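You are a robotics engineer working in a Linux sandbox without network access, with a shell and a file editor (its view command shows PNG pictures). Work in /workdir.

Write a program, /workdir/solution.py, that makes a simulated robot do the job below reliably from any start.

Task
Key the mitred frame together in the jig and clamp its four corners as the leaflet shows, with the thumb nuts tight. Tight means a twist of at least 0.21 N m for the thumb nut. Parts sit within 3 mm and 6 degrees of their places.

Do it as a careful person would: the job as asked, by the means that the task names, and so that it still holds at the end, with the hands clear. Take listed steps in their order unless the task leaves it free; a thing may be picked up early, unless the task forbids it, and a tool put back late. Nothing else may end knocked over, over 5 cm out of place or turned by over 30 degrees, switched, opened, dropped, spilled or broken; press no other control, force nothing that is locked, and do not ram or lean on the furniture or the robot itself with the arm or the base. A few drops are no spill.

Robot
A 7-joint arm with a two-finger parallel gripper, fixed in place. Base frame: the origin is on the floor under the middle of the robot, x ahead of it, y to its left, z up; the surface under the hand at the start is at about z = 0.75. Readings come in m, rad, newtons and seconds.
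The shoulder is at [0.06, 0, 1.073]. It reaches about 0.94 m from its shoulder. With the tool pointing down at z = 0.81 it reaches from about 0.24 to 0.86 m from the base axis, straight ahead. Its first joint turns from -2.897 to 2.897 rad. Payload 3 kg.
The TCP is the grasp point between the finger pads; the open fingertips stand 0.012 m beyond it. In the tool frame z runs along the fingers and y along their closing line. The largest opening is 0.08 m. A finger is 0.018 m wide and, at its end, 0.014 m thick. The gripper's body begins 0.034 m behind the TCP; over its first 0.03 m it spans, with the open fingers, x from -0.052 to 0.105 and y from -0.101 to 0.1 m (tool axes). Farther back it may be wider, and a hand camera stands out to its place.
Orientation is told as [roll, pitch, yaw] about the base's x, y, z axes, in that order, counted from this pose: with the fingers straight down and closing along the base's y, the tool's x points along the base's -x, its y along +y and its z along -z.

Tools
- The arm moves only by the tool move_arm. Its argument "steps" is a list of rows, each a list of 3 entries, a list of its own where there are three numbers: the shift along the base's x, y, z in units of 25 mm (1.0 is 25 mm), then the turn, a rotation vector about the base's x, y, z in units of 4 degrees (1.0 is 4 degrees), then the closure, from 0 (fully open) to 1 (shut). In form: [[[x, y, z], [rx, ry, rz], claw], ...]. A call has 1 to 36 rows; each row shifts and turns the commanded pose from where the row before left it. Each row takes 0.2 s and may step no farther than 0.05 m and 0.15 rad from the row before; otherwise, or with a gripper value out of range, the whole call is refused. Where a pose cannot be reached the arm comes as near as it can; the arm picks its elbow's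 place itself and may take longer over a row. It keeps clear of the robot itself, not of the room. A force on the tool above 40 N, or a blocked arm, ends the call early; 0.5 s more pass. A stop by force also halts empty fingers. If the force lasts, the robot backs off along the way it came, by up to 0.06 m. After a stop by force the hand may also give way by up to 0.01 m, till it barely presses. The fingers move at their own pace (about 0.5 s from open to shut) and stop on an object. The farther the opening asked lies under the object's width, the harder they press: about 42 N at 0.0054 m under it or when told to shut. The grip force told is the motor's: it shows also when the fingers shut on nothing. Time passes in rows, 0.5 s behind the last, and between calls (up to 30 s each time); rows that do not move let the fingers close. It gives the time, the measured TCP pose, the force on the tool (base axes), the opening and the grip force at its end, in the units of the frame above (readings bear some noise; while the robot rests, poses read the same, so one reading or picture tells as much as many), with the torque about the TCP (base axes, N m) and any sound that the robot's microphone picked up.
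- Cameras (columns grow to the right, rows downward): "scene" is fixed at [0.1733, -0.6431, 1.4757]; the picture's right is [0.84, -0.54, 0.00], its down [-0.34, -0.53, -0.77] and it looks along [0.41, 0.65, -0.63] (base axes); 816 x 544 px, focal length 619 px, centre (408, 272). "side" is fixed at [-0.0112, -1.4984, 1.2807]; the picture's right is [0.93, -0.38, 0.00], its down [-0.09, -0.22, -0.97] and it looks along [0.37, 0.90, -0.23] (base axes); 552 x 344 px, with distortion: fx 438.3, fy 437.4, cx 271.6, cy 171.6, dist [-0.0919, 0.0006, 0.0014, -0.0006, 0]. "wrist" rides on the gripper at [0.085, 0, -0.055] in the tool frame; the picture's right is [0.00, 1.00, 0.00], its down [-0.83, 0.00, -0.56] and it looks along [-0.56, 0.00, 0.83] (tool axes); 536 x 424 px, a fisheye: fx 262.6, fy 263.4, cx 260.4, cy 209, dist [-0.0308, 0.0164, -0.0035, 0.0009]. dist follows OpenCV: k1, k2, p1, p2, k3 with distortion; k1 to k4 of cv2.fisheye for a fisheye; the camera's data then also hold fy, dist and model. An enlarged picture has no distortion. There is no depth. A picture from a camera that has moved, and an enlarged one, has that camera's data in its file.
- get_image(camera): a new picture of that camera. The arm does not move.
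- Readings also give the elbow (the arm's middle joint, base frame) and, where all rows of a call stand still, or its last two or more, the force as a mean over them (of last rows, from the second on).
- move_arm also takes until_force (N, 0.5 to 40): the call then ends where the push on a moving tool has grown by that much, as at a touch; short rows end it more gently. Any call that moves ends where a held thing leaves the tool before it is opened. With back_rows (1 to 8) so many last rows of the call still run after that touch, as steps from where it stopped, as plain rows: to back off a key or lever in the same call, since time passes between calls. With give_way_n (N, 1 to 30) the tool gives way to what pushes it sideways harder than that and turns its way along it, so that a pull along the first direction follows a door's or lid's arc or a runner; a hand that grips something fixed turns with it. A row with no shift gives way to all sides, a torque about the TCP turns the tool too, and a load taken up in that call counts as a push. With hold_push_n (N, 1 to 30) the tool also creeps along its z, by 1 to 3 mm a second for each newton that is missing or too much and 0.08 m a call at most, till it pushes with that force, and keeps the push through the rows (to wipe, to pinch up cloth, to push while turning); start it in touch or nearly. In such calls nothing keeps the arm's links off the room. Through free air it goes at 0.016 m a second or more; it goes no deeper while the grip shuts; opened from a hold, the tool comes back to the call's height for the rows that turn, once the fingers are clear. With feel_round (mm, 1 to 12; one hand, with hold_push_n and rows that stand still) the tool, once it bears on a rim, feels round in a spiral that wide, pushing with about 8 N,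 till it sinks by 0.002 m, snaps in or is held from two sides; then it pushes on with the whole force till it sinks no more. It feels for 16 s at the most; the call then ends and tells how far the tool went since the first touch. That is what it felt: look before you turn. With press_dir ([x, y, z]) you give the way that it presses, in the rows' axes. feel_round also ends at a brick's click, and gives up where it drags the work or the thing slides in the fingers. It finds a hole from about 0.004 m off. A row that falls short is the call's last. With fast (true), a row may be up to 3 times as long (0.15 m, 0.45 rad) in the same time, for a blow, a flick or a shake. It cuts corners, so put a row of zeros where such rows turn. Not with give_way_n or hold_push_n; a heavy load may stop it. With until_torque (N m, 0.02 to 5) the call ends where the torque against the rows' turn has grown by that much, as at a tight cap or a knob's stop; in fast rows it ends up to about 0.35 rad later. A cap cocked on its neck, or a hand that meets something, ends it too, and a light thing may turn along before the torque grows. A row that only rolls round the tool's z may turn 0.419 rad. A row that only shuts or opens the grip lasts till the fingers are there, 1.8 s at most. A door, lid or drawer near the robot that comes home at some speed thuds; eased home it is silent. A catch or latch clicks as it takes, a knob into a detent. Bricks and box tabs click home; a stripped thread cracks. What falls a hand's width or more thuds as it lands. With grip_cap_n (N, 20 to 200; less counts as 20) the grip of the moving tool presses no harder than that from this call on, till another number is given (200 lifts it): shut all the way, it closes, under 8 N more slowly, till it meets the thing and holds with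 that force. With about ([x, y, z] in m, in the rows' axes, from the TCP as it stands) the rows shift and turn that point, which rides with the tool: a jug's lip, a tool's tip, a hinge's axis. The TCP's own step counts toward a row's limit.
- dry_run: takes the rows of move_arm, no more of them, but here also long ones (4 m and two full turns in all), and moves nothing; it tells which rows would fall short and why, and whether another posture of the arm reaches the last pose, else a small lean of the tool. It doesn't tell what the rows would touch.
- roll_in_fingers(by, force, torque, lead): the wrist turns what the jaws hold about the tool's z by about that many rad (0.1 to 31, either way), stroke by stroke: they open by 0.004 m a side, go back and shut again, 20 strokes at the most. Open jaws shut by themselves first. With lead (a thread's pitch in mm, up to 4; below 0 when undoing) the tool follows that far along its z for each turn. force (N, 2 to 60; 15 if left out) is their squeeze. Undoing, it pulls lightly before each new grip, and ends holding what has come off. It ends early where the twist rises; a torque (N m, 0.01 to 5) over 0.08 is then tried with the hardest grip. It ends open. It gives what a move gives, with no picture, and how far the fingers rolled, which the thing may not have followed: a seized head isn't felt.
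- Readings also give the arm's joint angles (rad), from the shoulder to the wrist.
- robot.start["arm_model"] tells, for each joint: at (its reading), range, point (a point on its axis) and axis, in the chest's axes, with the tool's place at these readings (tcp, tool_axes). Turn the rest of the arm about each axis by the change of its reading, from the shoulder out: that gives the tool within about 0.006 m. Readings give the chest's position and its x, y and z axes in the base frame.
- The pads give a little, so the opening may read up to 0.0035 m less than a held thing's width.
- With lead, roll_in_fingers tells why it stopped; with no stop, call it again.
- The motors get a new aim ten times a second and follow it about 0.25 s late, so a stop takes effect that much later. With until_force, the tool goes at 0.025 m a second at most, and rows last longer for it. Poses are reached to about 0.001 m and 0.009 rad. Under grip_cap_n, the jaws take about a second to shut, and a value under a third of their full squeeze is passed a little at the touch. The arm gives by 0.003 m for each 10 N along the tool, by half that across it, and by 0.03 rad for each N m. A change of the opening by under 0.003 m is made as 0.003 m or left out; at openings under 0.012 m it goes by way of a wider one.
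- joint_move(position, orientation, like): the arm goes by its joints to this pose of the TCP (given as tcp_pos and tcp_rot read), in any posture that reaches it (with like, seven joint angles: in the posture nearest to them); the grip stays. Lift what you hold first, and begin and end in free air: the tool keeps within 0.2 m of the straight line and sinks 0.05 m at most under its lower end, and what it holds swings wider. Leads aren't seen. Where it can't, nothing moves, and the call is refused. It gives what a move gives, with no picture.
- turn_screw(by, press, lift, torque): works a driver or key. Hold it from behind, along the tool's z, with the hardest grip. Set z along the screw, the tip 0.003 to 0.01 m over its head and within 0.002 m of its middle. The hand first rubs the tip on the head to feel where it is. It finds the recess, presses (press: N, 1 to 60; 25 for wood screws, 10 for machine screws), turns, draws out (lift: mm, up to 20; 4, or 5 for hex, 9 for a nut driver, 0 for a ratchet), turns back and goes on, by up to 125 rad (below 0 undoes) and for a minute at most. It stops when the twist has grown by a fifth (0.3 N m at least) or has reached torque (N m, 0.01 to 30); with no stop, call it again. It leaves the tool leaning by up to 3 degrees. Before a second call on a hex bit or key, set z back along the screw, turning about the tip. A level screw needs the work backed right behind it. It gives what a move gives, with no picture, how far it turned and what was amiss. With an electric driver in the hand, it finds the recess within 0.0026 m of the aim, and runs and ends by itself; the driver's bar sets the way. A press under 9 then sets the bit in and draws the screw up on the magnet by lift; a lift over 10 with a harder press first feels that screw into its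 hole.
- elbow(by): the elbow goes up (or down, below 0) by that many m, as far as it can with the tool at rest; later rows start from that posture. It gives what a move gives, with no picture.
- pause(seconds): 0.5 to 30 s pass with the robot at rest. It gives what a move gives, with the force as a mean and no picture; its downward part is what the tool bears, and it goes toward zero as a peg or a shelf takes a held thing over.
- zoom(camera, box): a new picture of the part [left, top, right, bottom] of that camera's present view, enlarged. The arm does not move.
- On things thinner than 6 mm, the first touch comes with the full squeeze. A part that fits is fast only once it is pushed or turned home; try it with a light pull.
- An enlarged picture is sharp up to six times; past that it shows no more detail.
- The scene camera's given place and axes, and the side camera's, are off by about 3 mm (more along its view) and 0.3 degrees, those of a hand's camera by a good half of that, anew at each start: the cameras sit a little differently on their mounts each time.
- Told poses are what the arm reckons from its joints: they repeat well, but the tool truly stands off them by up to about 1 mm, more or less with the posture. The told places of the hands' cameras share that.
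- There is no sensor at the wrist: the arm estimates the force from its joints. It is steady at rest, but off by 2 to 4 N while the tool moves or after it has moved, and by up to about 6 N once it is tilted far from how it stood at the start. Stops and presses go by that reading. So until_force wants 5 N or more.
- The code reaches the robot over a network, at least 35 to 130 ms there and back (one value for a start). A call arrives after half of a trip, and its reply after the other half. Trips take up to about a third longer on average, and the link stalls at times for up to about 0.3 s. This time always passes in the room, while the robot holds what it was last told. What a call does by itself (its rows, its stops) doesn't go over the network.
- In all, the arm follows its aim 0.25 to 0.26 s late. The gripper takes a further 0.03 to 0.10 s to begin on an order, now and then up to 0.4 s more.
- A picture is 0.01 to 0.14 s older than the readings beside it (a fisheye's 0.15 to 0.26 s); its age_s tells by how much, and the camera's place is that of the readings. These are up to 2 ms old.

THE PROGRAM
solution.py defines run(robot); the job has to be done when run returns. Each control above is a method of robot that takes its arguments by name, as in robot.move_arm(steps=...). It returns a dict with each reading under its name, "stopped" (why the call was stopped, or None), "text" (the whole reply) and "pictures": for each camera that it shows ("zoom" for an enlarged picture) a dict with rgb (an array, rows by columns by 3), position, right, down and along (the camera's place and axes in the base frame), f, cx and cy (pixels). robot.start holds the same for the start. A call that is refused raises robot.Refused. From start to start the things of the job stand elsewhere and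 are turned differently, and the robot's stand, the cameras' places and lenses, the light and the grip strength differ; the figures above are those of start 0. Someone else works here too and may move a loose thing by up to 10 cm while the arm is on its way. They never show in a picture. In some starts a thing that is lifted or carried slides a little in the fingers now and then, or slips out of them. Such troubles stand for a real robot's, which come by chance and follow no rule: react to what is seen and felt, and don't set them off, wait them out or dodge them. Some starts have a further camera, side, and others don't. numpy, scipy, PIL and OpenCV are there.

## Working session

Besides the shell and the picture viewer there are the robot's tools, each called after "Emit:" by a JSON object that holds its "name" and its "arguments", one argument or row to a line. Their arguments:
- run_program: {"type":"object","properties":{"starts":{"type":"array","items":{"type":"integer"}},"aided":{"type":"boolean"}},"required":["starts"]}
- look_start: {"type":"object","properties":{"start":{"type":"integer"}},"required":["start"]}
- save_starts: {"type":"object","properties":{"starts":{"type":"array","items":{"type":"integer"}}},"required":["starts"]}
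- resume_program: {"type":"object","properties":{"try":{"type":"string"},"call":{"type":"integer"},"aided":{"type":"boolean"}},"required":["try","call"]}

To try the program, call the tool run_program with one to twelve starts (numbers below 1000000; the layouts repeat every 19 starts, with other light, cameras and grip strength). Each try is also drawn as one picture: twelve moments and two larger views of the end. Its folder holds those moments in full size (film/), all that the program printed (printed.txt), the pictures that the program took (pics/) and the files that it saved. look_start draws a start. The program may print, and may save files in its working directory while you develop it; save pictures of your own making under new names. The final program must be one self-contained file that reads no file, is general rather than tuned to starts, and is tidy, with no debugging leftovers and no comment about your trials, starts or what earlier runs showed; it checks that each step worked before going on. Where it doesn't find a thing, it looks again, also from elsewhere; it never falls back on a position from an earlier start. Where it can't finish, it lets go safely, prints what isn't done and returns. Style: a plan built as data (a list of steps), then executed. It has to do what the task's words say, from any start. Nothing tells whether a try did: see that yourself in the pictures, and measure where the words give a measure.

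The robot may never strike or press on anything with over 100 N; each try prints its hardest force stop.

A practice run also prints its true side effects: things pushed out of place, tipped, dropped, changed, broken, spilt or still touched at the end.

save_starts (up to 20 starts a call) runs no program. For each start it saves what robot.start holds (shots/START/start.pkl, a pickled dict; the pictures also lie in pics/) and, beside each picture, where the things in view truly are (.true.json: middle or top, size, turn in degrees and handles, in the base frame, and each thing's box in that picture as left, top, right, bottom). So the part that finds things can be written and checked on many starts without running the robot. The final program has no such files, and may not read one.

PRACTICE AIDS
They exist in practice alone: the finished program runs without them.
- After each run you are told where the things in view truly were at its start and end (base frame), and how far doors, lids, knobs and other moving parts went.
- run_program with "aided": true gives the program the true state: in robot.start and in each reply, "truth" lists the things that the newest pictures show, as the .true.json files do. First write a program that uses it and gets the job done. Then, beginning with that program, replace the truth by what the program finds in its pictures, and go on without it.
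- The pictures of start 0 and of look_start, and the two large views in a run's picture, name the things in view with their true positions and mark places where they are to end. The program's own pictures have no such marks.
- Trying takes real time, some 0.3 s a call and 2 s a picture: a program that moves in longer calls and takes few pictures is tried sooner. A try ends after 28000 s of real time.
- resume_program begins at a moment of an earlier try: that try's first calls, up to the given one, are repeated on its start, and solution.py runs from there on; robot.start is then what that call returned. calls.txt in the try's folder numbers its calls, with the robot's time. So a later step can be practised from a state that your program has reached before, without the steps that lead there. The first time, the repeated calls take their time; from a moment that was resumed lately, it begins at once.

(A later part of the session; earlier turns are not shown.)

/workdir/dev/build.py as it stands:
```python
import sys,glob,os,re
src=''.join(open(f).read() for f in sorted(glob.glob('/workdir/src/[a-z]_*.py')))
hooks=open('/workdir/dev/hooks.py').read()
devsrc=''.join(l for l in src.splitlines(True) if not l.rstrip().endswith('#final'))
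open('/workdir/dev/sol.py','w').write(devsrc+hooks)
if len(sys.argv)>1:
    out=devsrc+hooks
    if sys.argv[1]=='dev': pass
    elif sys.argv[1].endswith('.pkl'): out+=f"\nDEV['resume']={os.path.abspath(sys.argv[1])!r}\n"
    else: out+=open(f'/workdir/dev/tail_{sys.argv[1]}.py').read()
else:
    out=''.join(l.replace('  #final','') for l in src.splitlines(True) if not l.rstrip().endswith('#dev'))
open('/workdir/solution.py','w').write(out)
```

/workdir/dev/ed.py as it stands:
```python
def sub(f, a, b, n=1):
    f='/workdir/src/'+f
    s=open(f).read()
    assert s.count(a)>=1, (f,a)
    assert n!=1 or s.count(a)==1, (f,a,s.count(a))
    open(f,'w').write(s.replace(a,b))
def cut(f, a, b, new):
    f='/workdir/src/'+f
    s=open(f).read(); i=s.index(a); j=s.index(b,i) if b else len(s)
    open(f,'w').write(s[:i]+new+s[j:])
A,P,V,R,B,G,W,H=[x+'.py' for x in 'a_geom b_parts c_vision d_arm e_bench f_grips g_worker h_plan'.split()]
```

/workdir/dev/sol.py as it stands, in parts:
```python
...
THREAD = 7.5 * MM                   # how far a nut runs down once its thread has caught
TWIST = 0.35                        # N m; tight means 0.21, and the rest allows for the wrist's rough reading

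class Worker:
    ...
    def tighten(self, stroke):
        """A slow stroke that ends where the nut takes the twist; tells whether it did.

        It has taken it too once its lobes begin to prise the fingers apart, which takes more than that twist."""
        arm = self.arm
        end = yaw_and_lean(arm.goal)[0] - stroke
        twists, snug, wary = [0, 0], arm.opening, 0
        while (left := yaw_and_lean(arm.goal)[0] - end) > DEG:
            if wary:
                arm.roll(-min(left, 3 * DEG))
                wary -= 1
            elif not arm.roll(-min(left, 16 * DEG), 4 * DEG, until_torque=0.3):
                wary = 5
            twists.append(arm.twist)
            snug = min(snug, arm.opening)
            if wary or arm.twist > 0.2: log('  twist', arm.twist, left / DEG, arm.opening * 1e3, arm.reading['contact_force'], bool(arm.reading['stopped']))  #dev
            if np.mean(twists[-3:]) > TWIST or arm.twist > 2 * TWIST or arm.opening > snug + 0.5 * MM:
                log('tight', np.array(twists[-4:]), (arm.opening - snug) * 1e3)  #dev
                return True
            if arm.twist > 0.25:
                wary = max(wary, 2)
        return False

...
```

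Emit:
{"name": "resume_program", "arguments": {
  "try": "029_start20",
  "call": 757
}}

```text
start 20: the program ran to its end; ended at 1459 s after 256 calls; force stops 0; side effects: none; picture: runs/030_start20/film.png
truly, at the start (base frame, m): long mitred moulding middle [0.712, 0.22, 0.759], turned -2.0 degrees; short mitred moulding middle [0.656, 0.408, 0.759], turned 1.0 degrees; long mitred moulding middle [0.702, 0.279, 0.759], turned 1.0 degrees; short mitred moulding middle [0.684, 0.524, 0.759], turned -2.0 degrees; butterfly key middle [0.62, -0.351, 0.764], turned 71.0 degrees; corner hold-down middle [0.781, -0.235, 0.765], turned -118.0 degrees; butterfly key middle [0.807, -0.364, 0.764], turned 13.0 degrees; corner hold-down middle [0.551, -0.381, 0.765], turned 15.0 degrees; butterfly key middle [0.473, -0.133, 0.764], turned -162.0 degrees; corner hold-down middle [0.676, -0.457, 0.765], turned -131.0 degrees; butterfly key middle [0.657, -0.22, 0.764], turned 177.0 degrees; corner hold-down middle [0.357, -0.109, 0.765], turned -168.0 degrees; thumb nut middle [0.591, -0.247, 0.759], turned -154.0 degrees; thumb nut middle [0.494, -0.226, 0.759], turned -16.0 degrees; thumb nut middle [0.671, -0.267, 0.759], turned -132.0 degrees; thumb nut middle [0.747, -0.384, 0.759], turned -173.0 degrees
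truly, at the end (base frame, m): long mitred moulding middle [0.737, 0.0, 0.777], turned 90.0 degrees; short mitred moulding middle [0.665, 0.102, 0.777], turned 180.0 degrees; long mitred moulding middle [0.593, 0.0, 0.777], turned -90.0 degrees; short mitred moulding middle [0.665, -0.102, 0.777], turned 0.0 degrees; butterfly key middle [0.736, -0.101, 0.782], turned 45.0 degrees; corner hold-down middle [0.764, 0.13, 0.783], turned -135.0 degrees; butterfly key middle [0.593, -0.103, 0.782], turned 136.0 degrees; corner hold-down middle [0.566, 0.129, 0.783], turned -45.0 degrees; butterfly key middle [0.592, 0.102, 0.782], turned 45.0 degrees; corner hold-down middle [0.765, -0.129, 0.783], turned 135.0 degrees; butterfly key middle [0.737, 0.102, 0.782], turned -45.0 degrees; corner hold-down middle [0.566, -0.129, 0.783], turned 45.0 degrees; thumb nut middle [0.771, -0.136, 0.807], turned -109.0 degrees; thumb nut middle [0.559, 0.136, 0.807], turned 101.0 degrees; thumb nut middle [0.771, 0.136, 0.807], turned 32.0 degrees; thumb nut middle [0.559, -0.136, 0.807], turned -50.0 degrees
far left thumb nut 3 deg: twist 0.49 prise 0.3 nut 0.7 | 6 deg: twist 0.52 prise 0.3 nut 2.1 | 9 deg: twist 0.62 prise 0.6 nut 3.6 | 14 deg: twist 0.43 prise 1.2 nut 5.5
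far right thumb nut 3 deg: twist 0.30 prise 0.3 nut 0.9 | 6 deg: twist 0.68 prise 0.3 nut 2.2 | 9 deg: twist 0.50 prise 0.6 nut 3.9 | 14 deg: twist 0.41 prise 0.6 nut 5.9
near left thumb nut 3 deg: twist 0.30 prise 0.0 nut 1.8 | 6 deg: twist 0.38 prise 0.0 nut 4.3 | 9 deg: twist 0.46 prise -0.6 nut 6.6 | 14 deg: twist 0.48 prise -0.6 nut 8.7
near right thumb nut 3 deg: twist 0.68 prise 0.0 nut 1.4 | 6 deg: twist 0.52 prise 0.0 nut 3.1 | 9 deg: twist 0.44 prise 0.0 nut 5.3 | 14 deg: twist 0.63 prise 0.0 nut 7.3
```

```bash
cd /workdir && cat > /tmp/e9.py <<'EOF'
from ed import *
sub(W,"TWIST = 0.35 ","TWIST = 0.42 ")
sub(W,"arm.twist > 2 * TWIST","arm.twist > 1.8 * TWIST")
EOF
dev/py /tmp/e9.py && echo '{"drop_p":{"long moulding":0.4,"short moulding":0.4,"butterfly key":0.45,"hold-down":0.45,"thumb nut":0.6},"skip_run":true,"limit":3500,"on_jig":0.75,"lean_p":0.3}' > dev/conf.json && python3 dev/build.py drops
```

```text
(no output)
```

Emit:
{"name": "run_program", "arguments": {
  "starts": [41,43,45,52]
}}

```text
start 41: the program ran to its end; ended at 1111 s after 720 calls; force stops 0; side effects: none; picture: runs/031_start41/film.png
truly, at the start (base frame, m): long mitred moulding middle [0.625, 0.273, 0.759], turned -175.0 degrees; short mitred moulding middle [0.727, 0.43, 0.759], turned -6.0 degrees; long mitred moulding middle [0.638, 0.34, 0.759], turned 0.0 degrees; short mitred moulding middle [0.569, 0.563, 0.759], turned 66.0 degrees; butterfly key middle [0.714, -0.229, 0.764], turned 1.0 degrees; corner hold-down middle [0.553, -0.18, 0.765], turned 65.0 degrees; butterfly key middle [0.829, -0.221, 0.764], turned 136.0 degrees; corner hold-down middle [0.557, -0.392, 0.765], turned 44.0 degrees; butterfly key middle [0.75,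 -0.381, 0.764], turned 11.0 degrees; corner hold-down middle [0.43, -0.218, 0.765], turned 103.0 degrees; butterfly key middle [0.702, -0.306, 0.764], turned -124.0 degrees; corner hold-down middle [0.846, -0.411, 0.765], turned -72.0 degrees; thumb nut middle [0.532, -0.272, 0.759], turned 58.0 degrees; thumb nut middle [0.656, -0.365, 0.759], turned -91.0 degrees; thumb nut middle [0.705, -0.18, 0.759], turned 10.0 degrees; thumb nut middle [0.887, -0.277, 0.759], turned 115.0 degrees
truly, at the end (base frame, m): long mitred moulding middle [0.737, 0.05, 0.777], turned 90.0 degrees; short mitred moulding middle [0.721, 0.143, 0.795], turned -25.0 degrees; long mitred moulding middle [0.593, 0.05, 0.777], turned -90.0 degrees; short mitred moulding middle [0.665, 0.152, 0.777], turned -180.0 degrees; butterfly key middle [0.714, -0.229, 0.764], turned 1.0 degrees; corner hold-down middle [0.553, -0.18, 0.765], turned 65.0 degrees; butterfly key middle [0.829, -0.221, 0.764], turned 136.0 degrees; corner hold-down middle [0.557, -0.392, 0.765], turned 44.0 degrees; butterfly key middle [0.75, -0.381, 0.764], turned 11.0 degrees; corner hold-down middle [0.43, -0.218, 0.765], turned 103.0 degrees; butterfly key middle [0.702, -0.306, 0.764], turned -124.0 degrees; corner hold-down middle [0.846, -0.411, 0.765], turned -72.0 degrees; thumb nut middle [0.532, -0.272, 0.759], turned 58.0 degrees; thumb nut middle [0.656, -0.365, 0.759], turned -91.0 degrees; thumb nut middle [0.705, -0.18, 0.759], turned 10.0 degrees; thumb nut middle [0.887, -0.277, 0.759], turned 115.0 degrees
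fit the right short moulding: the short moulding slipped out of the fingers
 260.1 survey [0, 0, 4, 4, 4] missing 1 jig [0.6658,0.0511] leaflet (array([0.88350647, 0.07096876]), (-0.015191942870660322))
fit the right short moulding: no short moulding is to be seen
 369.5 survey [0, 0, 4, 4, 4] missing 1 jig [0.6658,0.0511] leaflet (array([0.88350647, 0.07096876]), (-0.015191942870660322))
fit the right short moulding: no short moulding is to be seen
 484.6 survey [0, 0, 4, 4, 4] missing 1 jig [0.6658,0.0511] leaflet (array([0.88350647, 0.07096876]), (-0.015191942870660322))
fit the right short moulding: no short moulding is to be seen
 596.5 survey [0, 0, 4, 4, 4] missing 1 jig [0.6658,0.0511] leaflet (array([0.88350647, 0.07096876]), (-0.015191942870660322))
fit the right short moulding: no short moulding is to be seen
 704.6 survey [0, 0, 4, 4, 4] missing 1 jig [0.6658,0.0511] leaflet (array([0.88350647, 0.07096876]), (-0.015191942870660322))
fit the right short moulding: no short moulding is to be seen
 781.2 survey [0, 0, 4, 4, 4] missing 1 jig [0.6658,0.0511] leaflet (array([0.88350647, 0.07096876]), (-0.015191942870660322))
fit the right short moulding: no short moulding is to be seen
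 889.2 survey [0, 0, 4, 4, 4] missing 1 jig [0.6658,0.0511] leaflet (array([0.88350647, 0.07096876]), (-0.015191942870660322))
fit the right short moulding: no short moulding is to be seen
 994.7 survey [0, 0, 4, 4, 4] missing 1 jig [0.6658,0.0511] leaflet (array([0.88350647, 0.07096876]), (-0.015191942870660322))
fit the right short moulding: no short moulding is to be seen
1104.8 survey [0, 0, 4, 4, 4] missing 1 jig [0.6658,0.0511] leaflet (array([0.88350647, 0.07096876]), (-0.015191942870660322))
fit the right short moulding: no short moulding is to be seen
Not done: fit the right short moulding

start 43: the program ran to its end; ended at 1367 s after 853 calls; force stops 0; side effects: none; picture: runs/031_start43/film.png
truly, at the start (base frame, m): long mitred moulding middle [0.582, 0.221, 0.759], turned -2.0 degrees; short mitred moulding middle [0.698, 0.399, 0.759], turned -6.0 degrees; long mitred moulding middle [0.636, 0.285, 0.759], turned 2.0 degrees; short mitred moulding middle [0.699, 0.535, 0.759], turned 148.0 degrees; butterfly key middle [0.74, -0.223, 0.764], turned -146.0 degrees; corner hold-down middle [0.454, -0.339, 0.765], turned -164.0 degrees; butterfly key middle [0.697, -0.407, 0.764], turned 122.0 degrees; corner hold-down middle [0.48, -0.241, 0.765], turned -2.0 degrees; butterfly key middle [0.587, -0.232, 0.764], turned 132.0 degrees; corner hold-down middle [0.679, -0.353, 0.765], turned -1.0 degrees; butterfly key middle [0.524, -0.293, 0.764], turned 9.0 degrees; corner hold-down middle [0.865, -0.285, 0.765], turned -68.0 degrees; thumb nut middle [0.637, -0.24, 0.759], turned -63.0 degrees; thumb nut middle [0.465, -0.021, 0.759], turned 132.0 degrees; thumb nut middle [0.751, -0.398, 0.759], turned -137.0 degrees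; thumb nut middle [0.629, -0.408, 0.759], turned 175.0 degrees
truly, at the end (base frame, m): long mitred moulding middle [0.593, 0.0, 0.777], turned -90.0 degrees; short mitred moulding middle [0.666, 0.102, 0.777], turned 180.0 degrees; long mitred moulding middle [0.737, 0.0, 0.777], turned 90.0 degrees; short mitred moulding middle [0.665, -0.102, 0.777], turned -180.0 degrees; butterfly key middle [0.738, 0.102, 0.782], turned -45.0 degrees; corner hold-down middle [0.566, -0.129, 0.783], turned 45.0 degrees; butterfly key middle [0.592, -0.103, 0.782], turned -44.0 degrees; corner hold-down middle [0.765, -0.129, 0.783], turned 135.0 degrees; butterfly key middle [0.737, -0.102, 0.782], turned -135.0 degrees; corner hold-down middle [0.764, 0.13, 0.783], turned -135.0 degrees; butterfly key middle [0.593, 0.102, 0.782], turned -135.0 degrees; corner hold-down middle [0.566, 0.129, 0.783], turned -45.0 degrees; thumb nut middle [0.771, -0.136, 0.814], turned -135.0 degrees; thumb nut middle [0.771, 0.136, 0.814], turned 66.0 degrees; thumb nut middle [0.559, -0.136, 0.814], turned 100.0 degrees; thumb nut middle [0.559, 0.136, 0.814], turned -170.0 degrees
fit the far long moulding: the long moulding slipped out of the fingers
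fit the right short moulding: the short moulding slipped out of the fingers
fit the near right butterfly key: the butterfly key slipped out of the fingers
fit the far left hold-down: the hold-down slipped out of the fingers
fit the far right hold-down: the hold-down slipped out of the fingers
screw on the far right thumb nut: the thumb nut slipped out of the fingers
screw on the far right thumb nut: the thumb nut slipped out of the fingers
Done.

start 45: the program ran to its end; ended at 1179 s after 812 calls; force stops 0; side effects: mf nut1 is still touched; picture: runs/031_start45/film.png
truly, at the start (base frame, m): long mitred moulding middle [0.727, 0.28, 0.759], turned 177.0 degrees; short mitred moulding middle [0.723, 0.418, 0.759], turned -2.0 degrees; long mitred moulding middle [0.741, 0.352, 0.759], turned -3.0 degrees; short mitred moulding middle [0.715, 0.565, 0.759], turned -98.0 degrees; butterfly key middle [0.617, -0.383, 0.764], turned 121.0 degrees; corner hold-down middle [0.382, -0.213, 0.765], turned -152.0 degrees; butterfly key middle [0.689, -0.288, 0.764], turned 170.0 degrees; corner hold-down middle [0.456, -0.317, 0.765], turned 147.0 degrees; butterfly key middle [0.715, -0.241, 0.764], turned 83.0 degrees; corner hold-down middle [0.631, -0.215, 0.765], turned -154.0 degrees; butterfly key middle [0.757, -0.349, 0.764], turned -164.0 degrees; corner hold-down middle [0.788, -0.243, 0.765], turned -15.0 degrees; thumb nut middle [0.497, -0.112, 0.759], turned 67.0 degrees; thumb nut middle [0.875, -0.174, 0.759], turned -25.0 degrees; thumb nut middle [0.84, -0.363, 0.759], turned -18.0 degrees; thumb nut middle [0.529, -0.178, 0.759], turned 100.0 degrees
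truly, at the end (base frame, m): long mitred moulding middle [0.643, 0.05, 0.777], turned -90.0 degrees; short mitred moulding middle [0.715, 0.152, 0.777], turned -180.0 degrees; long mitred moulding middle [0.787, 0.051, 0.777], turned 90.0 degrees; short mitred moulding middle [0.715, -0.052, 0.777], turned 0.0 degrees; butterfly key middle [0.643, -0.052, 0.782], turned -44.0 degrees; corner hold-down middle [0.616, 0.179, 0.783], turned -45.0 degrees; butterfly key middle [0.787, 0.152, 0.782], turned -44.0 degrees; corner hold-down middle [0.616, -0.079, 0.783], turned 45.0 degrees; butterfly key middle [0.643, 0.151, 0.782], turned -135.0 degrees; corner hold-down middle [0.814, 0.179, 0.783], turned -135.0 degrees; butterfly key middle [0.787, -0.051, 0.782], turned -135.0 degrees; corner hold-down middle [0.815, -0.079, 0.783], turned 135.0 degrees; thumb nut middle [0.821, 0.186, 0.814], turned 9.0 degrees; thumb nut middle [0.501, -0.107, 0.838], turned -13.0 degrees; thumb nut middle [0.609, 0.186, 0.814], turned -106.0 degrees; thumb nut middle [0.821, -0.086, 0.814], turned -11.0 degrees
       ])) 0.039 [0.18,0.33,-0.37,2.82,0.01,-0.58,-1.45] row 3 (row 3: joint 6 at its end (1 is at the shoulder); short by 0.003 m and 0.122 rad)
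screw on the near right thumb nut: the arm fell short of its goal
1171.7 short [0.4989,-0.1021,0.8444] [0.479,-0.0907,0.8085] ((2.448332357108478), array([-0.55767483, -0.6712245 ,  0.        ])) 0.039 [0.28,0.34,-0.46,2.82,0.,-0.57,-1.47] row 3 (row 3: joint 6 at its end (1 is at the shoulder); short by 0.003 m and 0.122 rad)
screw on the near right thumb nut: the arm fell short of its goal
1173.0 short [0.4979,-0.1011,0.8454] [0.479,-0.0907,0.8085] ((2.448332357108478), array([-0.55767483, -0.6712245 ,  0.        ])) 0.039 [0.35,0.35,-0.51,2.83,0.02,-0.57,-1.51] row 3 (row 3: joint 6 at its end (1 is at the shoulder); short by 0.003 m and 0.14 rad)
screw on the near right thumb nut: the arm fell short of its goal
1174.3 short [0.4977,-0.1009,0.8458] [0.479,-0.0907,0.8085] ((2.448332357108478), array([-0.55767483, -0.6712245 ,  0.        ])) 0.039 [0.46,0.36,-0.62,2.83,-0.01,-0.56,-1.51] row 3 (row 3: joint 6 at its end (1 is at the shoulder); short by 0.003 m and 0.122 rad)
screw on the near right thumb nut: the arm fell short of its goal
1175.6 short [0.4977,-0.1001,0.8464] [0.479,-0.0907,0.8085] ((2.448332357108478), array([-0.55767483, -0.6712245 ,  0.        ])) 0.039 [0.53,0.38,-0.68,2.83,-0.03,-0.57,-1.52] row 3 (row 3: joint 6 at its end (1 is at the shoulder); short by 0.004 m and 0.122 rad)
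screw on the near right thumb nut: the arm fell short of its goal
1176.8 short [0.4969,-0.0986,0.8477] [0.479,-0.0907,0.8085] ((2.448332357108478), array([-0.55767483, -0.6712245 ,  0.        ])) 0.039 [0.64,0.41,-0.78,2.83,-0.03,-0.57,-1.56] row 3 (row 3: joint 6 at its end (1 is at the shoulder); short by 0.003 m and 0.087 rad)
move clear: the arm fell short of its goal
1178.0 short [0.4965,-0.0983,0.8489] [0.479,-0.0907,0.8085] ((2.448332357108478), array([-0.55767483, -0.6712245 ,  0.        ])) 0.039 [0.7,0.43,-0.81,2.84,0.,-0.57,-1.62] row 3 (row 3: joint 6 at its end (1 is at the shoulder); short by 0.002 m and 0.087 rad)
move clear: the arm fell short of its goal
1179.1 short [0.4954,-0.0974,0.8496] [0.479,-0.0907,0.8085] ((2.448332357108478), array([-0.55767483, -0.6712245 ,  0.        ])) 0.039 [0.8,0.47,-0.9,2.84,-0.03,-0.58,-1.63] row 3 (row 3: joint 6 at its end (1 is at the shoulder); short by 0.003 m and 0.087 rad)
move clear: the arm fell short of its goal
Not done: screw on the near right thumb nut

start 52: the program ran to its end; ended at 1180 s after 799 calls; force stops 0; side effects: none; picture: runs/031_start52/film.png
truly, at the start (base frame, m): long mitred moulding middle [0.648, 0.22, 0.759], turned -176.0 degrees; short mitred moulding middle [0.628, 0.382, 0.759], turned -3.0 degrees; long mitred moulding middle [0.685, 0.297, 0.759], turned -6.0 degrees; short mitred moulding middle [0.567, 0.52, 0.759], turned -66.0 degrees; butterfly key middle [0.626, -0.217, 0.764], turned -122.0 degrees; corner hold-down middle [0.521, -0.256, 0.765], turned 172.0 degrees; butterfly key middle [0.703, -0.204, 0.764], turned 156.0 degrees; corner hold-down middle [0.791, -0.322, 0.765], turned 122.0 degrees; butterfly key middle [0.533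, -0.36, 0.764], turned 151.0 degrees; corner hold-down middle [0.53, -0.423, 0.765], turned -23.0 degrees; butterfly key middle [0.732, -0.358, 0.764], turned 98.0 degrees; corner hold-down middle [0.856, -0.398, 0.765], turned 7.0 degrees; thumb nut middle [0.458, -0.087, 0.759], turned 92.0 degrees; thumb nut middle [0.326, -0.129, 0.759], turned -30.0 degrees; thumb nut middle [0.76, -0.233, 0.759], turned 106.0 degrees; thumb nut middle [0.603, -0.529, 0.759], turned -100.0 degrees
truly, at the end (base frame, m): long mitred moulding middle [0.737, 0.0, 0.777], turned 90.0 degrees; short mitred moulding middle [0.696, 0.098, 0.795], turned -30.0 degrees; long mitred moulding middle [0.593, 0.0, 0.777], turned -90.0 degrees; short mitred moulding middle [0.665, 0.102, 0.777], turned 180.0 degrees; butterfly key middle [0.626, -0.217, 0.764], turned -122.0 degrees; corner hold-down middle [0.521, -0.256, 0.765], turned 172.0 degrees; butterfly key middle [0.703, -0.204, 0.764], turned 156.0 degrees; corner hold-down middle [0.791, -0.322, 0.765], turned 122.0 degrees; butterfly key middle [0.533, -0.36, 0.764], turned 151.0 degrees; corner hold-down middle [0.53, -0.423, 0.765], turned -23.0 degrees; butterfly key middle [0.732, -0.358, 0.764], turned 98.0 degrees; corner hold-down middle [0.856, -0.398, 0.765], turned 7.0 degrees; thumb nut middle [0.458, -0.087, 0.759], turned 92.0 degrees; thumb nut middle [0.326, -0.129, 0.759], turned -30.0 degrees; thumb nut middle [0.76, -0.233, 0.759], turned 106.0 degrees; thumb nut middle [0.603, -0.529, 0.759], turned -100.0 degrees
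fit the near long moulding: the long moulding slipped out of the fingers
fit the right short moulding: the short moulding slipped out of the fingers
 285.3 survey [0, 0, 4, 4, 4] missing 1 jig [0.665,0.002] leaflet (array([0.84808391, 0.01411861]), (-0.051434288546446195))
fit the right short moulding: no short moulding is to be seen
 394.9 survey [0, 0, 4, 4, 4] missing 1 jig [0.665,0.002] leaflet (array([0.84808391, 0.01411861]), (-0.051434288546446195))
fit the right short moulding: no short moulding is to be seen
 509.7 survey [0, 0, 4, 4, 4] missing 1 jig [0.665,0.002] leaflet (array([0.84808391, 0.01411861]), (-0.051434288546446195))
fit the right short moulding: no short moulding is to be seen
 619.5 survey [0, 0, 4, 4, 4] missing 1 jig [0.665,0.002] leaflet (array([0.84808391, 0.01411861]), (-0.051434288546446195))
fit the right short moulding: no short moulding is to be seen
 736.2 survey [0, 0, 4, 4, 4] missing 1 jig [0.665,0.002] leaflet (array([0.84808391, 0.01411861]), (-0.051434288546446195))
fit the right short moulding: no short moulding is to be seen
 841.7 survey [0, 0, 4, 4, 4] missing 1 jig [0.665,0.002] leaflet (array([0.84808391, 0.01411861]), (-0.051434288546446195))
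fit the right short moulding: no short moulding is to be seen
 953.9 survey [0, 0, 4, 4, 4] missing 1 jig [0.665,0.002] leaflet (array([0.84808391, 0.01411861]), (-0.051434288546446195))
fit the right short moulding: no short moulding is to be seen
1062.7 survey [0, 0, 4, 4, 4] missing 1 jig [0.665,0.002] leaflet (array([0.84808391, 0.01411861]), (-0.051434288546446195))
fit the right short moulding: no short moulding is to be seen
1174.2 survey [0, 0, 4, 4, 4] missing 1 jig [0.665,0.002] leaflet (array([0.84808391, 0.01411861]), (-0.051434288546446195))
fit the right short moulding: no short moulding is to be seen
Not done: fit the right short moulding
```

```bash
cd /workdir; ls; wc -l src/*; cat dev/build.py; cat dev/conf.json; ls runs | tail -20
```

```text
dev
pics
runs
shots
solution.py
src
start0
viz
  212 src/a_geom.py
  177 src/b_parts.py
  401 src/c_vision.py
  167 src/d_arm.py
  318 src/e_bench.py
  201 src/f_grips.py
  440 src/g_worker.py
   39 src/h_plan.py
 1955 total
import sys,glob,os,re
src=''.join(open(f).read() for f in sorted(glob.glob('/workdir/src/[a-z]_*.py')))
hooks=open('/workdir/dev/hooks.py').read()
devsrc=''.join(l for l in src.splitlines(True) if not l.rstrip().endswith('#final'))
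open('/workdir/dev/sol.py','w').write(devsrc+hooks)
if len(sys.argv)>1:
    out=devsrc+hooks
    if sys.argv[1]=='dev': pass
    elif sys.argv[1].endswith('.pkl'): out+=f"\nDEV['resume']={os.path.abspath(sys.argv[1])!r}\n"
    else: out+=open(f'/workdir/dev/tail_{sys.argv[1]}.py').read()
else:
    out=''.join(l.replace('  #final','') for l in src.splitlines(True) if not l.rstrip().endswith('#dev'))
open('/workdir/solution.py','w').write(out)
{"drop_p":{"long moulding":0.4,"short moulding":0.4,"butterfly key":0.45,"hold-down":0.45,"thumb nut":0.6},"skip_run":true,"limit":3500,"on_jig":0.75,"lean_p":0.3}
022_start8
023_start6
024_start10
025_start11
025_start12
025_start13
025_start15
025_start16
025_start19
029_start20
029_start23
029_start28
029_start31
029_start35
029_start38
030_start20
031_start41
031_start43
031_start45
031_start52
```

```bash
cd /workdir; cat src/a_geom.py src/b_*.py
```

```text
import itertools
from dataclasses import dataclass
from functools import cached_property, partial
from typing import Callable

import cv2
import numpy as np
from scipy import ndimage
from scipy.spatial import cKDTree
from scipy.spatial.transform import Rotation

MM = 1e-3
DEG = np.pi / 180
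AHEAD, LEFT, UP = np.eye(3)


# --------------------------------------------------------------------------- poses

def turn(vector):
    """The rotation matrix of a rotation vector."""
    return cv2.Rodrigues(np.asarray(vector, float))[0]


def turn_between(a, b):
    """The rotation vector, in base axes, that takes pose a to pose b."""
    return Rotation.from_matrix(b[:3, :3] @ a[:3, :3].T).as_rotvec()


def turn_onto(a, b):
    """The least rotation vector that takes one unit vector to another."""
    return unit(np.cross(a, b) + [1e-12, 0, 0]) * np.arccos(np.clip(a @ b, -1, 1))


def frame(place=(0, 0, 0), axes=None):
    pose = np.eye(4)
    pose[:3, 3] = place
    if axes is not None:
        pose[:3, :3] = axes
    return pose


def flat(x, y, z, yaw=0.0):
    return frame((x, y, z), turn((0, 0, yaw)))


def inverse(pose):
    return frame(-pose[:3, :3].T @ pose[:3, 3], pose[:3, :3].T)


def carry(pose, points):
    return np.asarray(points) @ pose[:3, :3].T + pose[:3, 3]


def shifted(pose, by):
    return frame(pose[:3, 3] + by, pose[:3, :3])


def raised(pose, by):
    return shifted(pose, UP * by)


def yaw_of(pose):
    return np.arctan2(pose[1, 0], pose[0, 0])


def wrap(angle, period=2 * np.pi):
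    return (angle + period / 2) % period - period / 2


def unit(vectors):
    return vectors / np.linalg.norm(vectors, axis=-1, keepdims=True)


def first(entry):
    return entry[0]


def grid(*axes):
    return np.stack(np.meshgrid(*axes, indexing="ij"), -1).reshape(-1, len(axes))


def span(half, step):
    count = int(round(half / step))
    return np.arange(-count, count + 1) * step


# --------------------------------------------------------------------------- shapes

@dataclass
class Prism:
    """An upright prism over a polygon. A bore has edges but hides nothing."""
    outline: np.ndarray
    low: float
    high: float
    smooth: bool = False
    bore: bool = False

    def __post_init__(self):
        outline = np.asarray(self.outline, float)
        x, y = outline.T
        anticlockwise = x @ np.roll(y, -1) > y @ np.roll(x, -1)
        self.outline = outline if anticlockwise != self.bore else outline[::-1]
        self.sides = np.roll(self.outline, -1, 0) - self.outline

    def crossings(self, starts, ways):
        """Where each ray of the plane crosses each side (in units of its way), or NaN."""
        sx, sy = self.sides.T
        wx, wy = self.outline[:, 0] - starts[:, :1], self.outline[:, 1] - starts[:, 1:2]
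        below = ways[:, :1] * sy - ways[:, 1:2] * sx + 1e-18
        along, on_side = (wx * sy - wy * sx) / below, (wx * ways[:, 1:2] - wy * ways[:, :1]) / below
        return np.where((on_side >= 0) & (on_side < 1) & (along > 0), along, np.nan)

    def holds(self, points):
        hits = self.crossings(points[:, :2], np.tile([0.8, 0.61], (len(points), 1)))
        return (np.isfinite(hits).sum(1) % 2 == 1) & (points[:, 2] > self.low) & (points[:, 2] < self.high)

    def hides(self, points, eye):
        ways = eye - points
        ends = (np.array([self.low + 2e-5, self.high - 2e-5]) - points[:, 2:]) / (ways[:, 2:] + 1e-12)
        first, last = ends.min(1).clip(0, 1), ends.max(1).clip(0, 1)
        hits = self.crossings(points[:, :2] + ways[:, :2] * first[:, None], ways[:, :2] * (last - first)[:, None])
        return (last > first) & ((hits < 1).any(1) | (np.isfinite(hits).sum(1) % 2 == 1))

    def edges(self, step):
        """Rows of: point, direction, the normals of the two faces there, and whether it is a sharp edge."""
        normals = np.c_[unit(self.sides)[:, ::-1] * [1, -1], np.zeros(len(self.sides))]
        rows = []
        for i, (corner, side) in enumerate(zip(self.outline, self.sides)):
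            count = max(1, int(np.linalg.norm(side) / step))
            for share in (np.arange(count) + 0.5) / count:
                for z, cap in ((self.low, -UP), (self.high, UP)):
                    rows.append([*(corner + side * share), z, *unit(side), 0, *normals[i], *cap, 1])
            count = 0 if self.bore else int((self.high - self.low) / step)
            for share in (np.arange(count) + 0.5) / max(count, 1):
                z = self.low + (self.high - self.low) * share
                rows.append([*corner, z, *UP, *normals[i], *normals[i - 1], not self.smooth])
        return np.array(rows)


class Shape:
    """A rigid body made of prisms, with points strewn along its edges, which are rounded a little."""

    def __init__(self, prisms, step=2 * MM, rounding=0.0):
        self.rounding = rounding
        self.solids = [prism for prism in prisms if not prism.bore]
        rows = []
        for prism in prisms:
            edges = prism.edges(step)
            beyond = edges[:, :3] + (edges[:, 9:12] - edges[:, 6:9]) * 0.1 * MM
            flush = self.holds(beyond) & (edges[:, 5] == 0)
            rows.append(edges[~flush])
        self.points, self.directions, self.face_a, self.face_b, sharp = np.split(np.vstack(rows), [3, 6, 9, 12], 1)
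        self.sharp = sharp[:, 0] > 0
        self.corners = np.array([(*corner, z) for prism in self.solids
                                 for corner in prism.outline for z in (prism.low, prism.high)])
        self.extents = np.c_[self.corners.min(0), self.corners.max(0)]
        self.middle = self.extents.mean(1)
        self.radius = np.linalg.norm(self.corners - self.middle, axis=1).max()

    @cached_property
    def bulk(self):
        """Points along its edges and all through it."""
        inside = grid(*(np.linspace(low + 1e-4, high - 1e-4, int((high - low) / (8 * MM)) + 2)
                        for low, high in self.extents))
        return np.vstack([self.points, inside[self.holds(inside)]])

    def holds(self, points):
        return np.any([prism.holds(points) for prism in self.solids], 0)

    def hides(self, points, eye):
        """Which of the points it hides from the eye."""
        ways = unit(eye - points)
        near = np.linalg.norm(np.cross(self.middle - points, ways), axis=1) < self.radius
        if near.any():
            starts = points[near] + ways[near] * 0.5 * MM
            near[near] = np.any([prism.hides(starts, eye) for prism in self.solids], 0)
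        return near

    def seen_from(self, eye):
        """The edge points that show from there, their directions, and which of them are on the outline."""
        to_eye = unit(eye - self.points)
        a, b = (to_eye * self.face_a).sum(1), (to_eye * self.face_b).sum(1)
        outline = (a > 0) != (b > 0)
        chosen = outline | ((np.minimum(a, b) > 0.12) & self.sharp)
        chosen[chosen] = ~self.hides(self.points[chosen], eye)
        face_a, face_b = self.face_a[chosen], self.face_b[chosen]
        to_axis = -(face_a + face_b) / (1 + (face_a * face_b).sum(1, keepdims=True))
        grazed = unit(face_a * abs(b[chosen, None]) + face_b * abs(a[chosen, None]))
        points = self.points[chosen] + (to_axis + grazed) * self.rounding
        return points, self.directions[chosen], outline[chosen]


def resting(shape, up, spot, level):
    """The pose of a body that rests on a level, with its middle over a spot and a way of its own pointing up."""
    pose = frame(spot, turn(turn_onto(up, UP))) @ frame(-shape.middle)
    return raised(pose, level - carry(pose, shape.corners)[:, 2].min())


def box(x, y, z):
    return Prism([(x[0], y[0]), (x[1], y[0]), (x[1], y[1]), (x[0], y[1])], *z)


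def ring(radius, at=(0, 0), count=24):
    angles = np.arange(count) * 2 * np.pi / count
    return at + np.c_[np.cos(angles), np.sin(angles)] * np.reshape(radius, (-1, 1))


def mirrored(half, axis):
    """A closed outline from one half of it and that half's mirror image."""
    half = np.array(half, float)
    other = half[::-1] * np.where(np.arange(2) == axis, -1, 1)
    return np.vstack([half, other[abs(other[:, axis]) > 1e-9]])


# --------------------------------------------------------------------------- the things of the job

TABLE = 0.75
TABLE_FRONT = 0.215
PLATE = 18 * MM                      # the jig's thickness
FENCE = 5.4 * MM                     # how high its pad and its corner fences stand
FRAME = np.array([90, 120]) * MM     # half the frame's outer size
WIDTH, THICK = 36 * MM, 18 * MM      # the moulding's section
STUD = np.array([105.6, 135.6]) * MM
STUD_TOP = 41 * MM
HOLD_DOWN_TOP = 30 * MM
CORNERS = [np.array(signs) for signs in ((1, 1), (1, -1), (-1, 1), (-1, -1))]


def moulding(half_length):
    """Lies along x with its long side towards -y; each mitre has half of a key's slot."""
    along, inward = np.array([-1, 1]) / 2 ** 0.5, np.array([-1, -1]) / 2 ** 0.5
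    middle = np.array([half_length - WIDTH / 2, 0])
    slot = [middle + (along * a + inward * b) * MM for a, b in ((-4.55, 0), (-8.7, 12.4), (8.7, 12.4), (4.55, 0))]
    half = [(half_length, -WIDTH / 2), *slot, (half_length - WIDTH, WIDTH / 2)]
    return Shape([Prism(mirrored(half, 0), 0, THICK)], rounding=0.27 * MM)


def butterfly_key():
    half = np.array([(0, 4), (12, 8), (12, -8), (0, -4)]) * MM
    return Shape([Prism(mirrored(half, 0), 0, 28.75 * MM)], step=MM, rounding=0.65 * MM)


def hold_down():
    """Its bore is at the origin and its notch opens towards +x."""
    layers = (((32.5, 20), (12.5, 0), 0, 7.3), ((41.6, 20), (21.6, 0), 7.3, 18), ((41.6, 20), (37, 15.4), 18, 30))
    prisms = [Prism(mirrored([(-22, 20), tip, notch], 1) * MM, low * MM, high * MM) for tip, notch, low, high in layers]
    return Shape(prisms + [Prism(ring(4.7 * MM), 0, HOLD_DOWN_TOP, bore=True)], rounding=0.2 * MM)


def thumb_nut():
    lobes = 14.7 * MM + 1.4 * MM * np.cos(np.arange(72) * np.pi / 6)
    return Shape([Prism(ring(lobes, count=72), 6.3 * MM, 19 * MM, smooth=True),
                  Prism(ring(10 * MM), 0, 6.3 * MM, smooth=True),
                  Prism(ring(4.4 * MM), 0, 19 * MM, bore=True)], step=1.5 * MM)


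def jig_prisms():
    """The pad and the corner fences, on the plate's top."""
    legs = [(0, 0), (0, -22.3), (5.4, -22.3), (5.4, 5.4), (-22.3, 5.4), (-22.3, 0)]
    fence = (FRAME + 0.5 * MM) + np.array(legs) * MM
    x, y = FRAME - WIDTH - 0.5 * MM
    return [box((-x, x), (-y, y), (0, FENCE))] + [Prism(fence * signs, 0, FENCE) for signs in CORNERS]


JIG = Shape(jig_prisms())
JIG_PLATE = Shape([box((-0.145, 0.145), (-0.175, 0.175), (-PLATE, 0))], step=8 * MM)
STUDS = Shape([Prism(ring(4.3 * MM, STUD * signs, 12), 0, STUD_TOP, smooth=True) for signs in CORNERS])
LEAFLET = Shape([box((0, 2 * MM), (-0.21, 0.21), (0, 0.3))], step=6 * MM)
LEAFLET_LEAN = frame(axes=turn((0, 30 * DEG, 0)))
LEAFLET_FOOT = TABLE + 3.5 * MM


@dataclass(eq=False)
class Kind:
    name: str
    count: int
    shape: Shape
    colour: str
    period: float       # turned by this much about its upright axis, it is the same
    closing: float      # the bearing, in its own axes, of the line along which it is gripped
    width: float        # its size along that line
    grip_at: tuple      # the TCP's place in its own axes
    slides: tuple       # other grips, as shifts along the tool's x
    tipped: tuple       # what points up, in its own axes, in the other ways in which it can rest on a face

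    @property
    def two_sided(self):
        """Whether it is the same upside down."""
        return len(self.shape.solids) == 1

    @property
    def core(self):
        """How deep in its patch of colour its middle lies at the least."""
        return np.ptp(self.shape.extents[:2], axis=1).min() - 26 * MM


LONG = Kind("long moulding", 2, moulding(FRAME[1]), "orange", 360 * DEG, 90 * DEG, WIDTH,
            (0, 0, 20 * MM), (15, 0, 30, -15, 45, -30, -45), (LEFT, -LEFT))
SHORT = Kind("short moulding", 2, moulding(FRAME[0]), "orange", 360 * DEG, 90 * DEG, WIDTH,
             (0, 0, 20 * MM), (0, 15, -15, 30, -30), (LEFT, -LEFT))
KEY = Kind("butterfly key", 4, butterfly_key(), "dark", 180 * DEG, 0, 24 * MM,
           (0, 0, 31.5 * MM), (0,), (LEFT, AHEAD))
HOLD_DOWN = Kind("hold-down", 4, hold_down(), "red", 360 * DEG, 90 * DEG, 40 * MM,
                 (4 * MM, 0, 27 * MM), (0, 8, -8), (LEFT, -LEFT, AHEAD, -AHEAD, -UP))
NUT = Kind("thumb nut", 4, thumb_nut(), "dark", 60 * DEG, 90 * DEG, 28 * MM,
           (0, 0, 17 * MM), (0,), (LEFT, -UP))
KINDS = (LONG, SHORT, KEY, HOLD_DOWN, NUT)


@dataclass(eq=False)
class Part:
    kind: Kind
    pose: np.ndarray
    support: float = 0.0    # how much of its outline the last picture confirmed
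    tried: tuple = ()       # where in its own axes grips on it have failed
    doubtful: bool = False  # it looks upright from one side, but it may have tumbled

    @property
    def body(self):
        return self.kind.shape, self.pose

    @property
    def middle(self):
        return carry(self.pose, self.kind.shape.middle)

    @property
    def bulk(self):
        return carry(self.pose, self.kind.shape.bulk)


# --------------------------------------------------------------------------- the hand

FINGERS_DOWN = np.diag([-1.0, 1.0, -1.0])
FULL_OPENING = 0.08
FINGERTIP = 12 * MM
MOUNT = frame((0.085, 0, -0.055), turn((0, -np.arctan2(0.085, 0.125), 0)) @ turn((0, 0, np.pi / 2)))
PALM = np.array([((-24, 24), (-101, 101), (-62, -34)), ((-33, 33), (-104, 104), (-105, -62)),
                 ((-53, -24), (-25, 25), (-100, -40)), ((73, 112), (-15, 15), (-88, -46)),
                 ((33, 80), (-7, 7), (-110, -62)), ((-50, 50), (-95, 95), (-160, -105))]) * MM
FOREARM = np.array([((-150, 50), (-90, 90), (-52, 50))]) * MM    # from the wrist, with x away from the shoulder


def finger_boxes(opening):
    """The fingers' extents (x, y, z) in tool axes: first the two tips, then their two shanks."""
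    return [np.array([(-wide, wide), sorted(side * (opening / MM / 2 + np.array(thick))), long]) * MM
            for wide, thick, long in ((9, (0, 14), (-9, 12)), (10.5, (5, 26), (-36, -9))) for side in (1, -1)]


def hand_shape(opening):
    """What the hand hides from its own camera."""
    grown = np.array([-1, 1]) * 1.2 * MM
    fingers = [box(*(extents + grown)) for extents in finger_boxes(opening)]
    return Shape(fingers + [box((-0.021, 0.021), (-0.105, 0.105), (-0.06, -0.0355))], step=1)


def hand_boxes(opening):
    return np.array([*PALM, *finger_boxes(opening)])


# --------------------------------------------------------------------------- where the parts go

@dataclass(eq=False)
class Slot:
    name: str
    kind: Kind
    place: np.ndarray   # the part's pose in the jig's axes
    rim: float          # how far above its place the part can first strike something
    play: float         # how well it has to be lined up
    short: float = 2 * MM   # how far above its place it may stop when it is let down


def make_slots():
    """All slots, in the leaflet's order."""
    x, y = FRAME - WIDTH / 2
    eased = frame((0, -0.2 * MM, 0))
    slots = [Slot("far long moulding", LONG, flat(x, 0, 0, 90 * DEG) @ eased, FENCE, 0.5 * MM),
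             Slot("near long moulding", LONG, flat(-x, 0, 0, -90 * DEG) @ eased, FENCE, 0.5 * MM),
             Slot("left short moulding", SHORT, flat(0, y, 0, 180 * DEG) @ eased, THICK, 0.5 * MM),
             Slot("right short moulding", SHORT, flat(0, -y, 0, 0) @ eased, THICK, 0.5 * MM)]
    for kind, at, z, yaw, rim, play in ((KEY, np.array([x, y]), 0, 90 * DEG, THICK, 0.35 * MM),
                                        (HOLD_DOWN, STUD + 0.4 * MM, 0, 180 * DEG, STUD_TOP, 0.4 * MM),
                                        (NUT, STUD, HOLD_DOWN_TOP, 0, STUD_TOP - HOLD_DOWN_TOP, 0.4 * MM)):
        for signs, corner in zip(CORNERS, ("far left", "far right", "near left", "near right")):
            place = flat(*at * signs, z, np.arctan2(signs[1], signs[0]) + yaw)
            slots.append(Slot(f"{corner} {kind.name}", kind, place, rim, play, (9 if kind is NUT else 2) * MM))
    return slots


SLOTS = make_slots()
```

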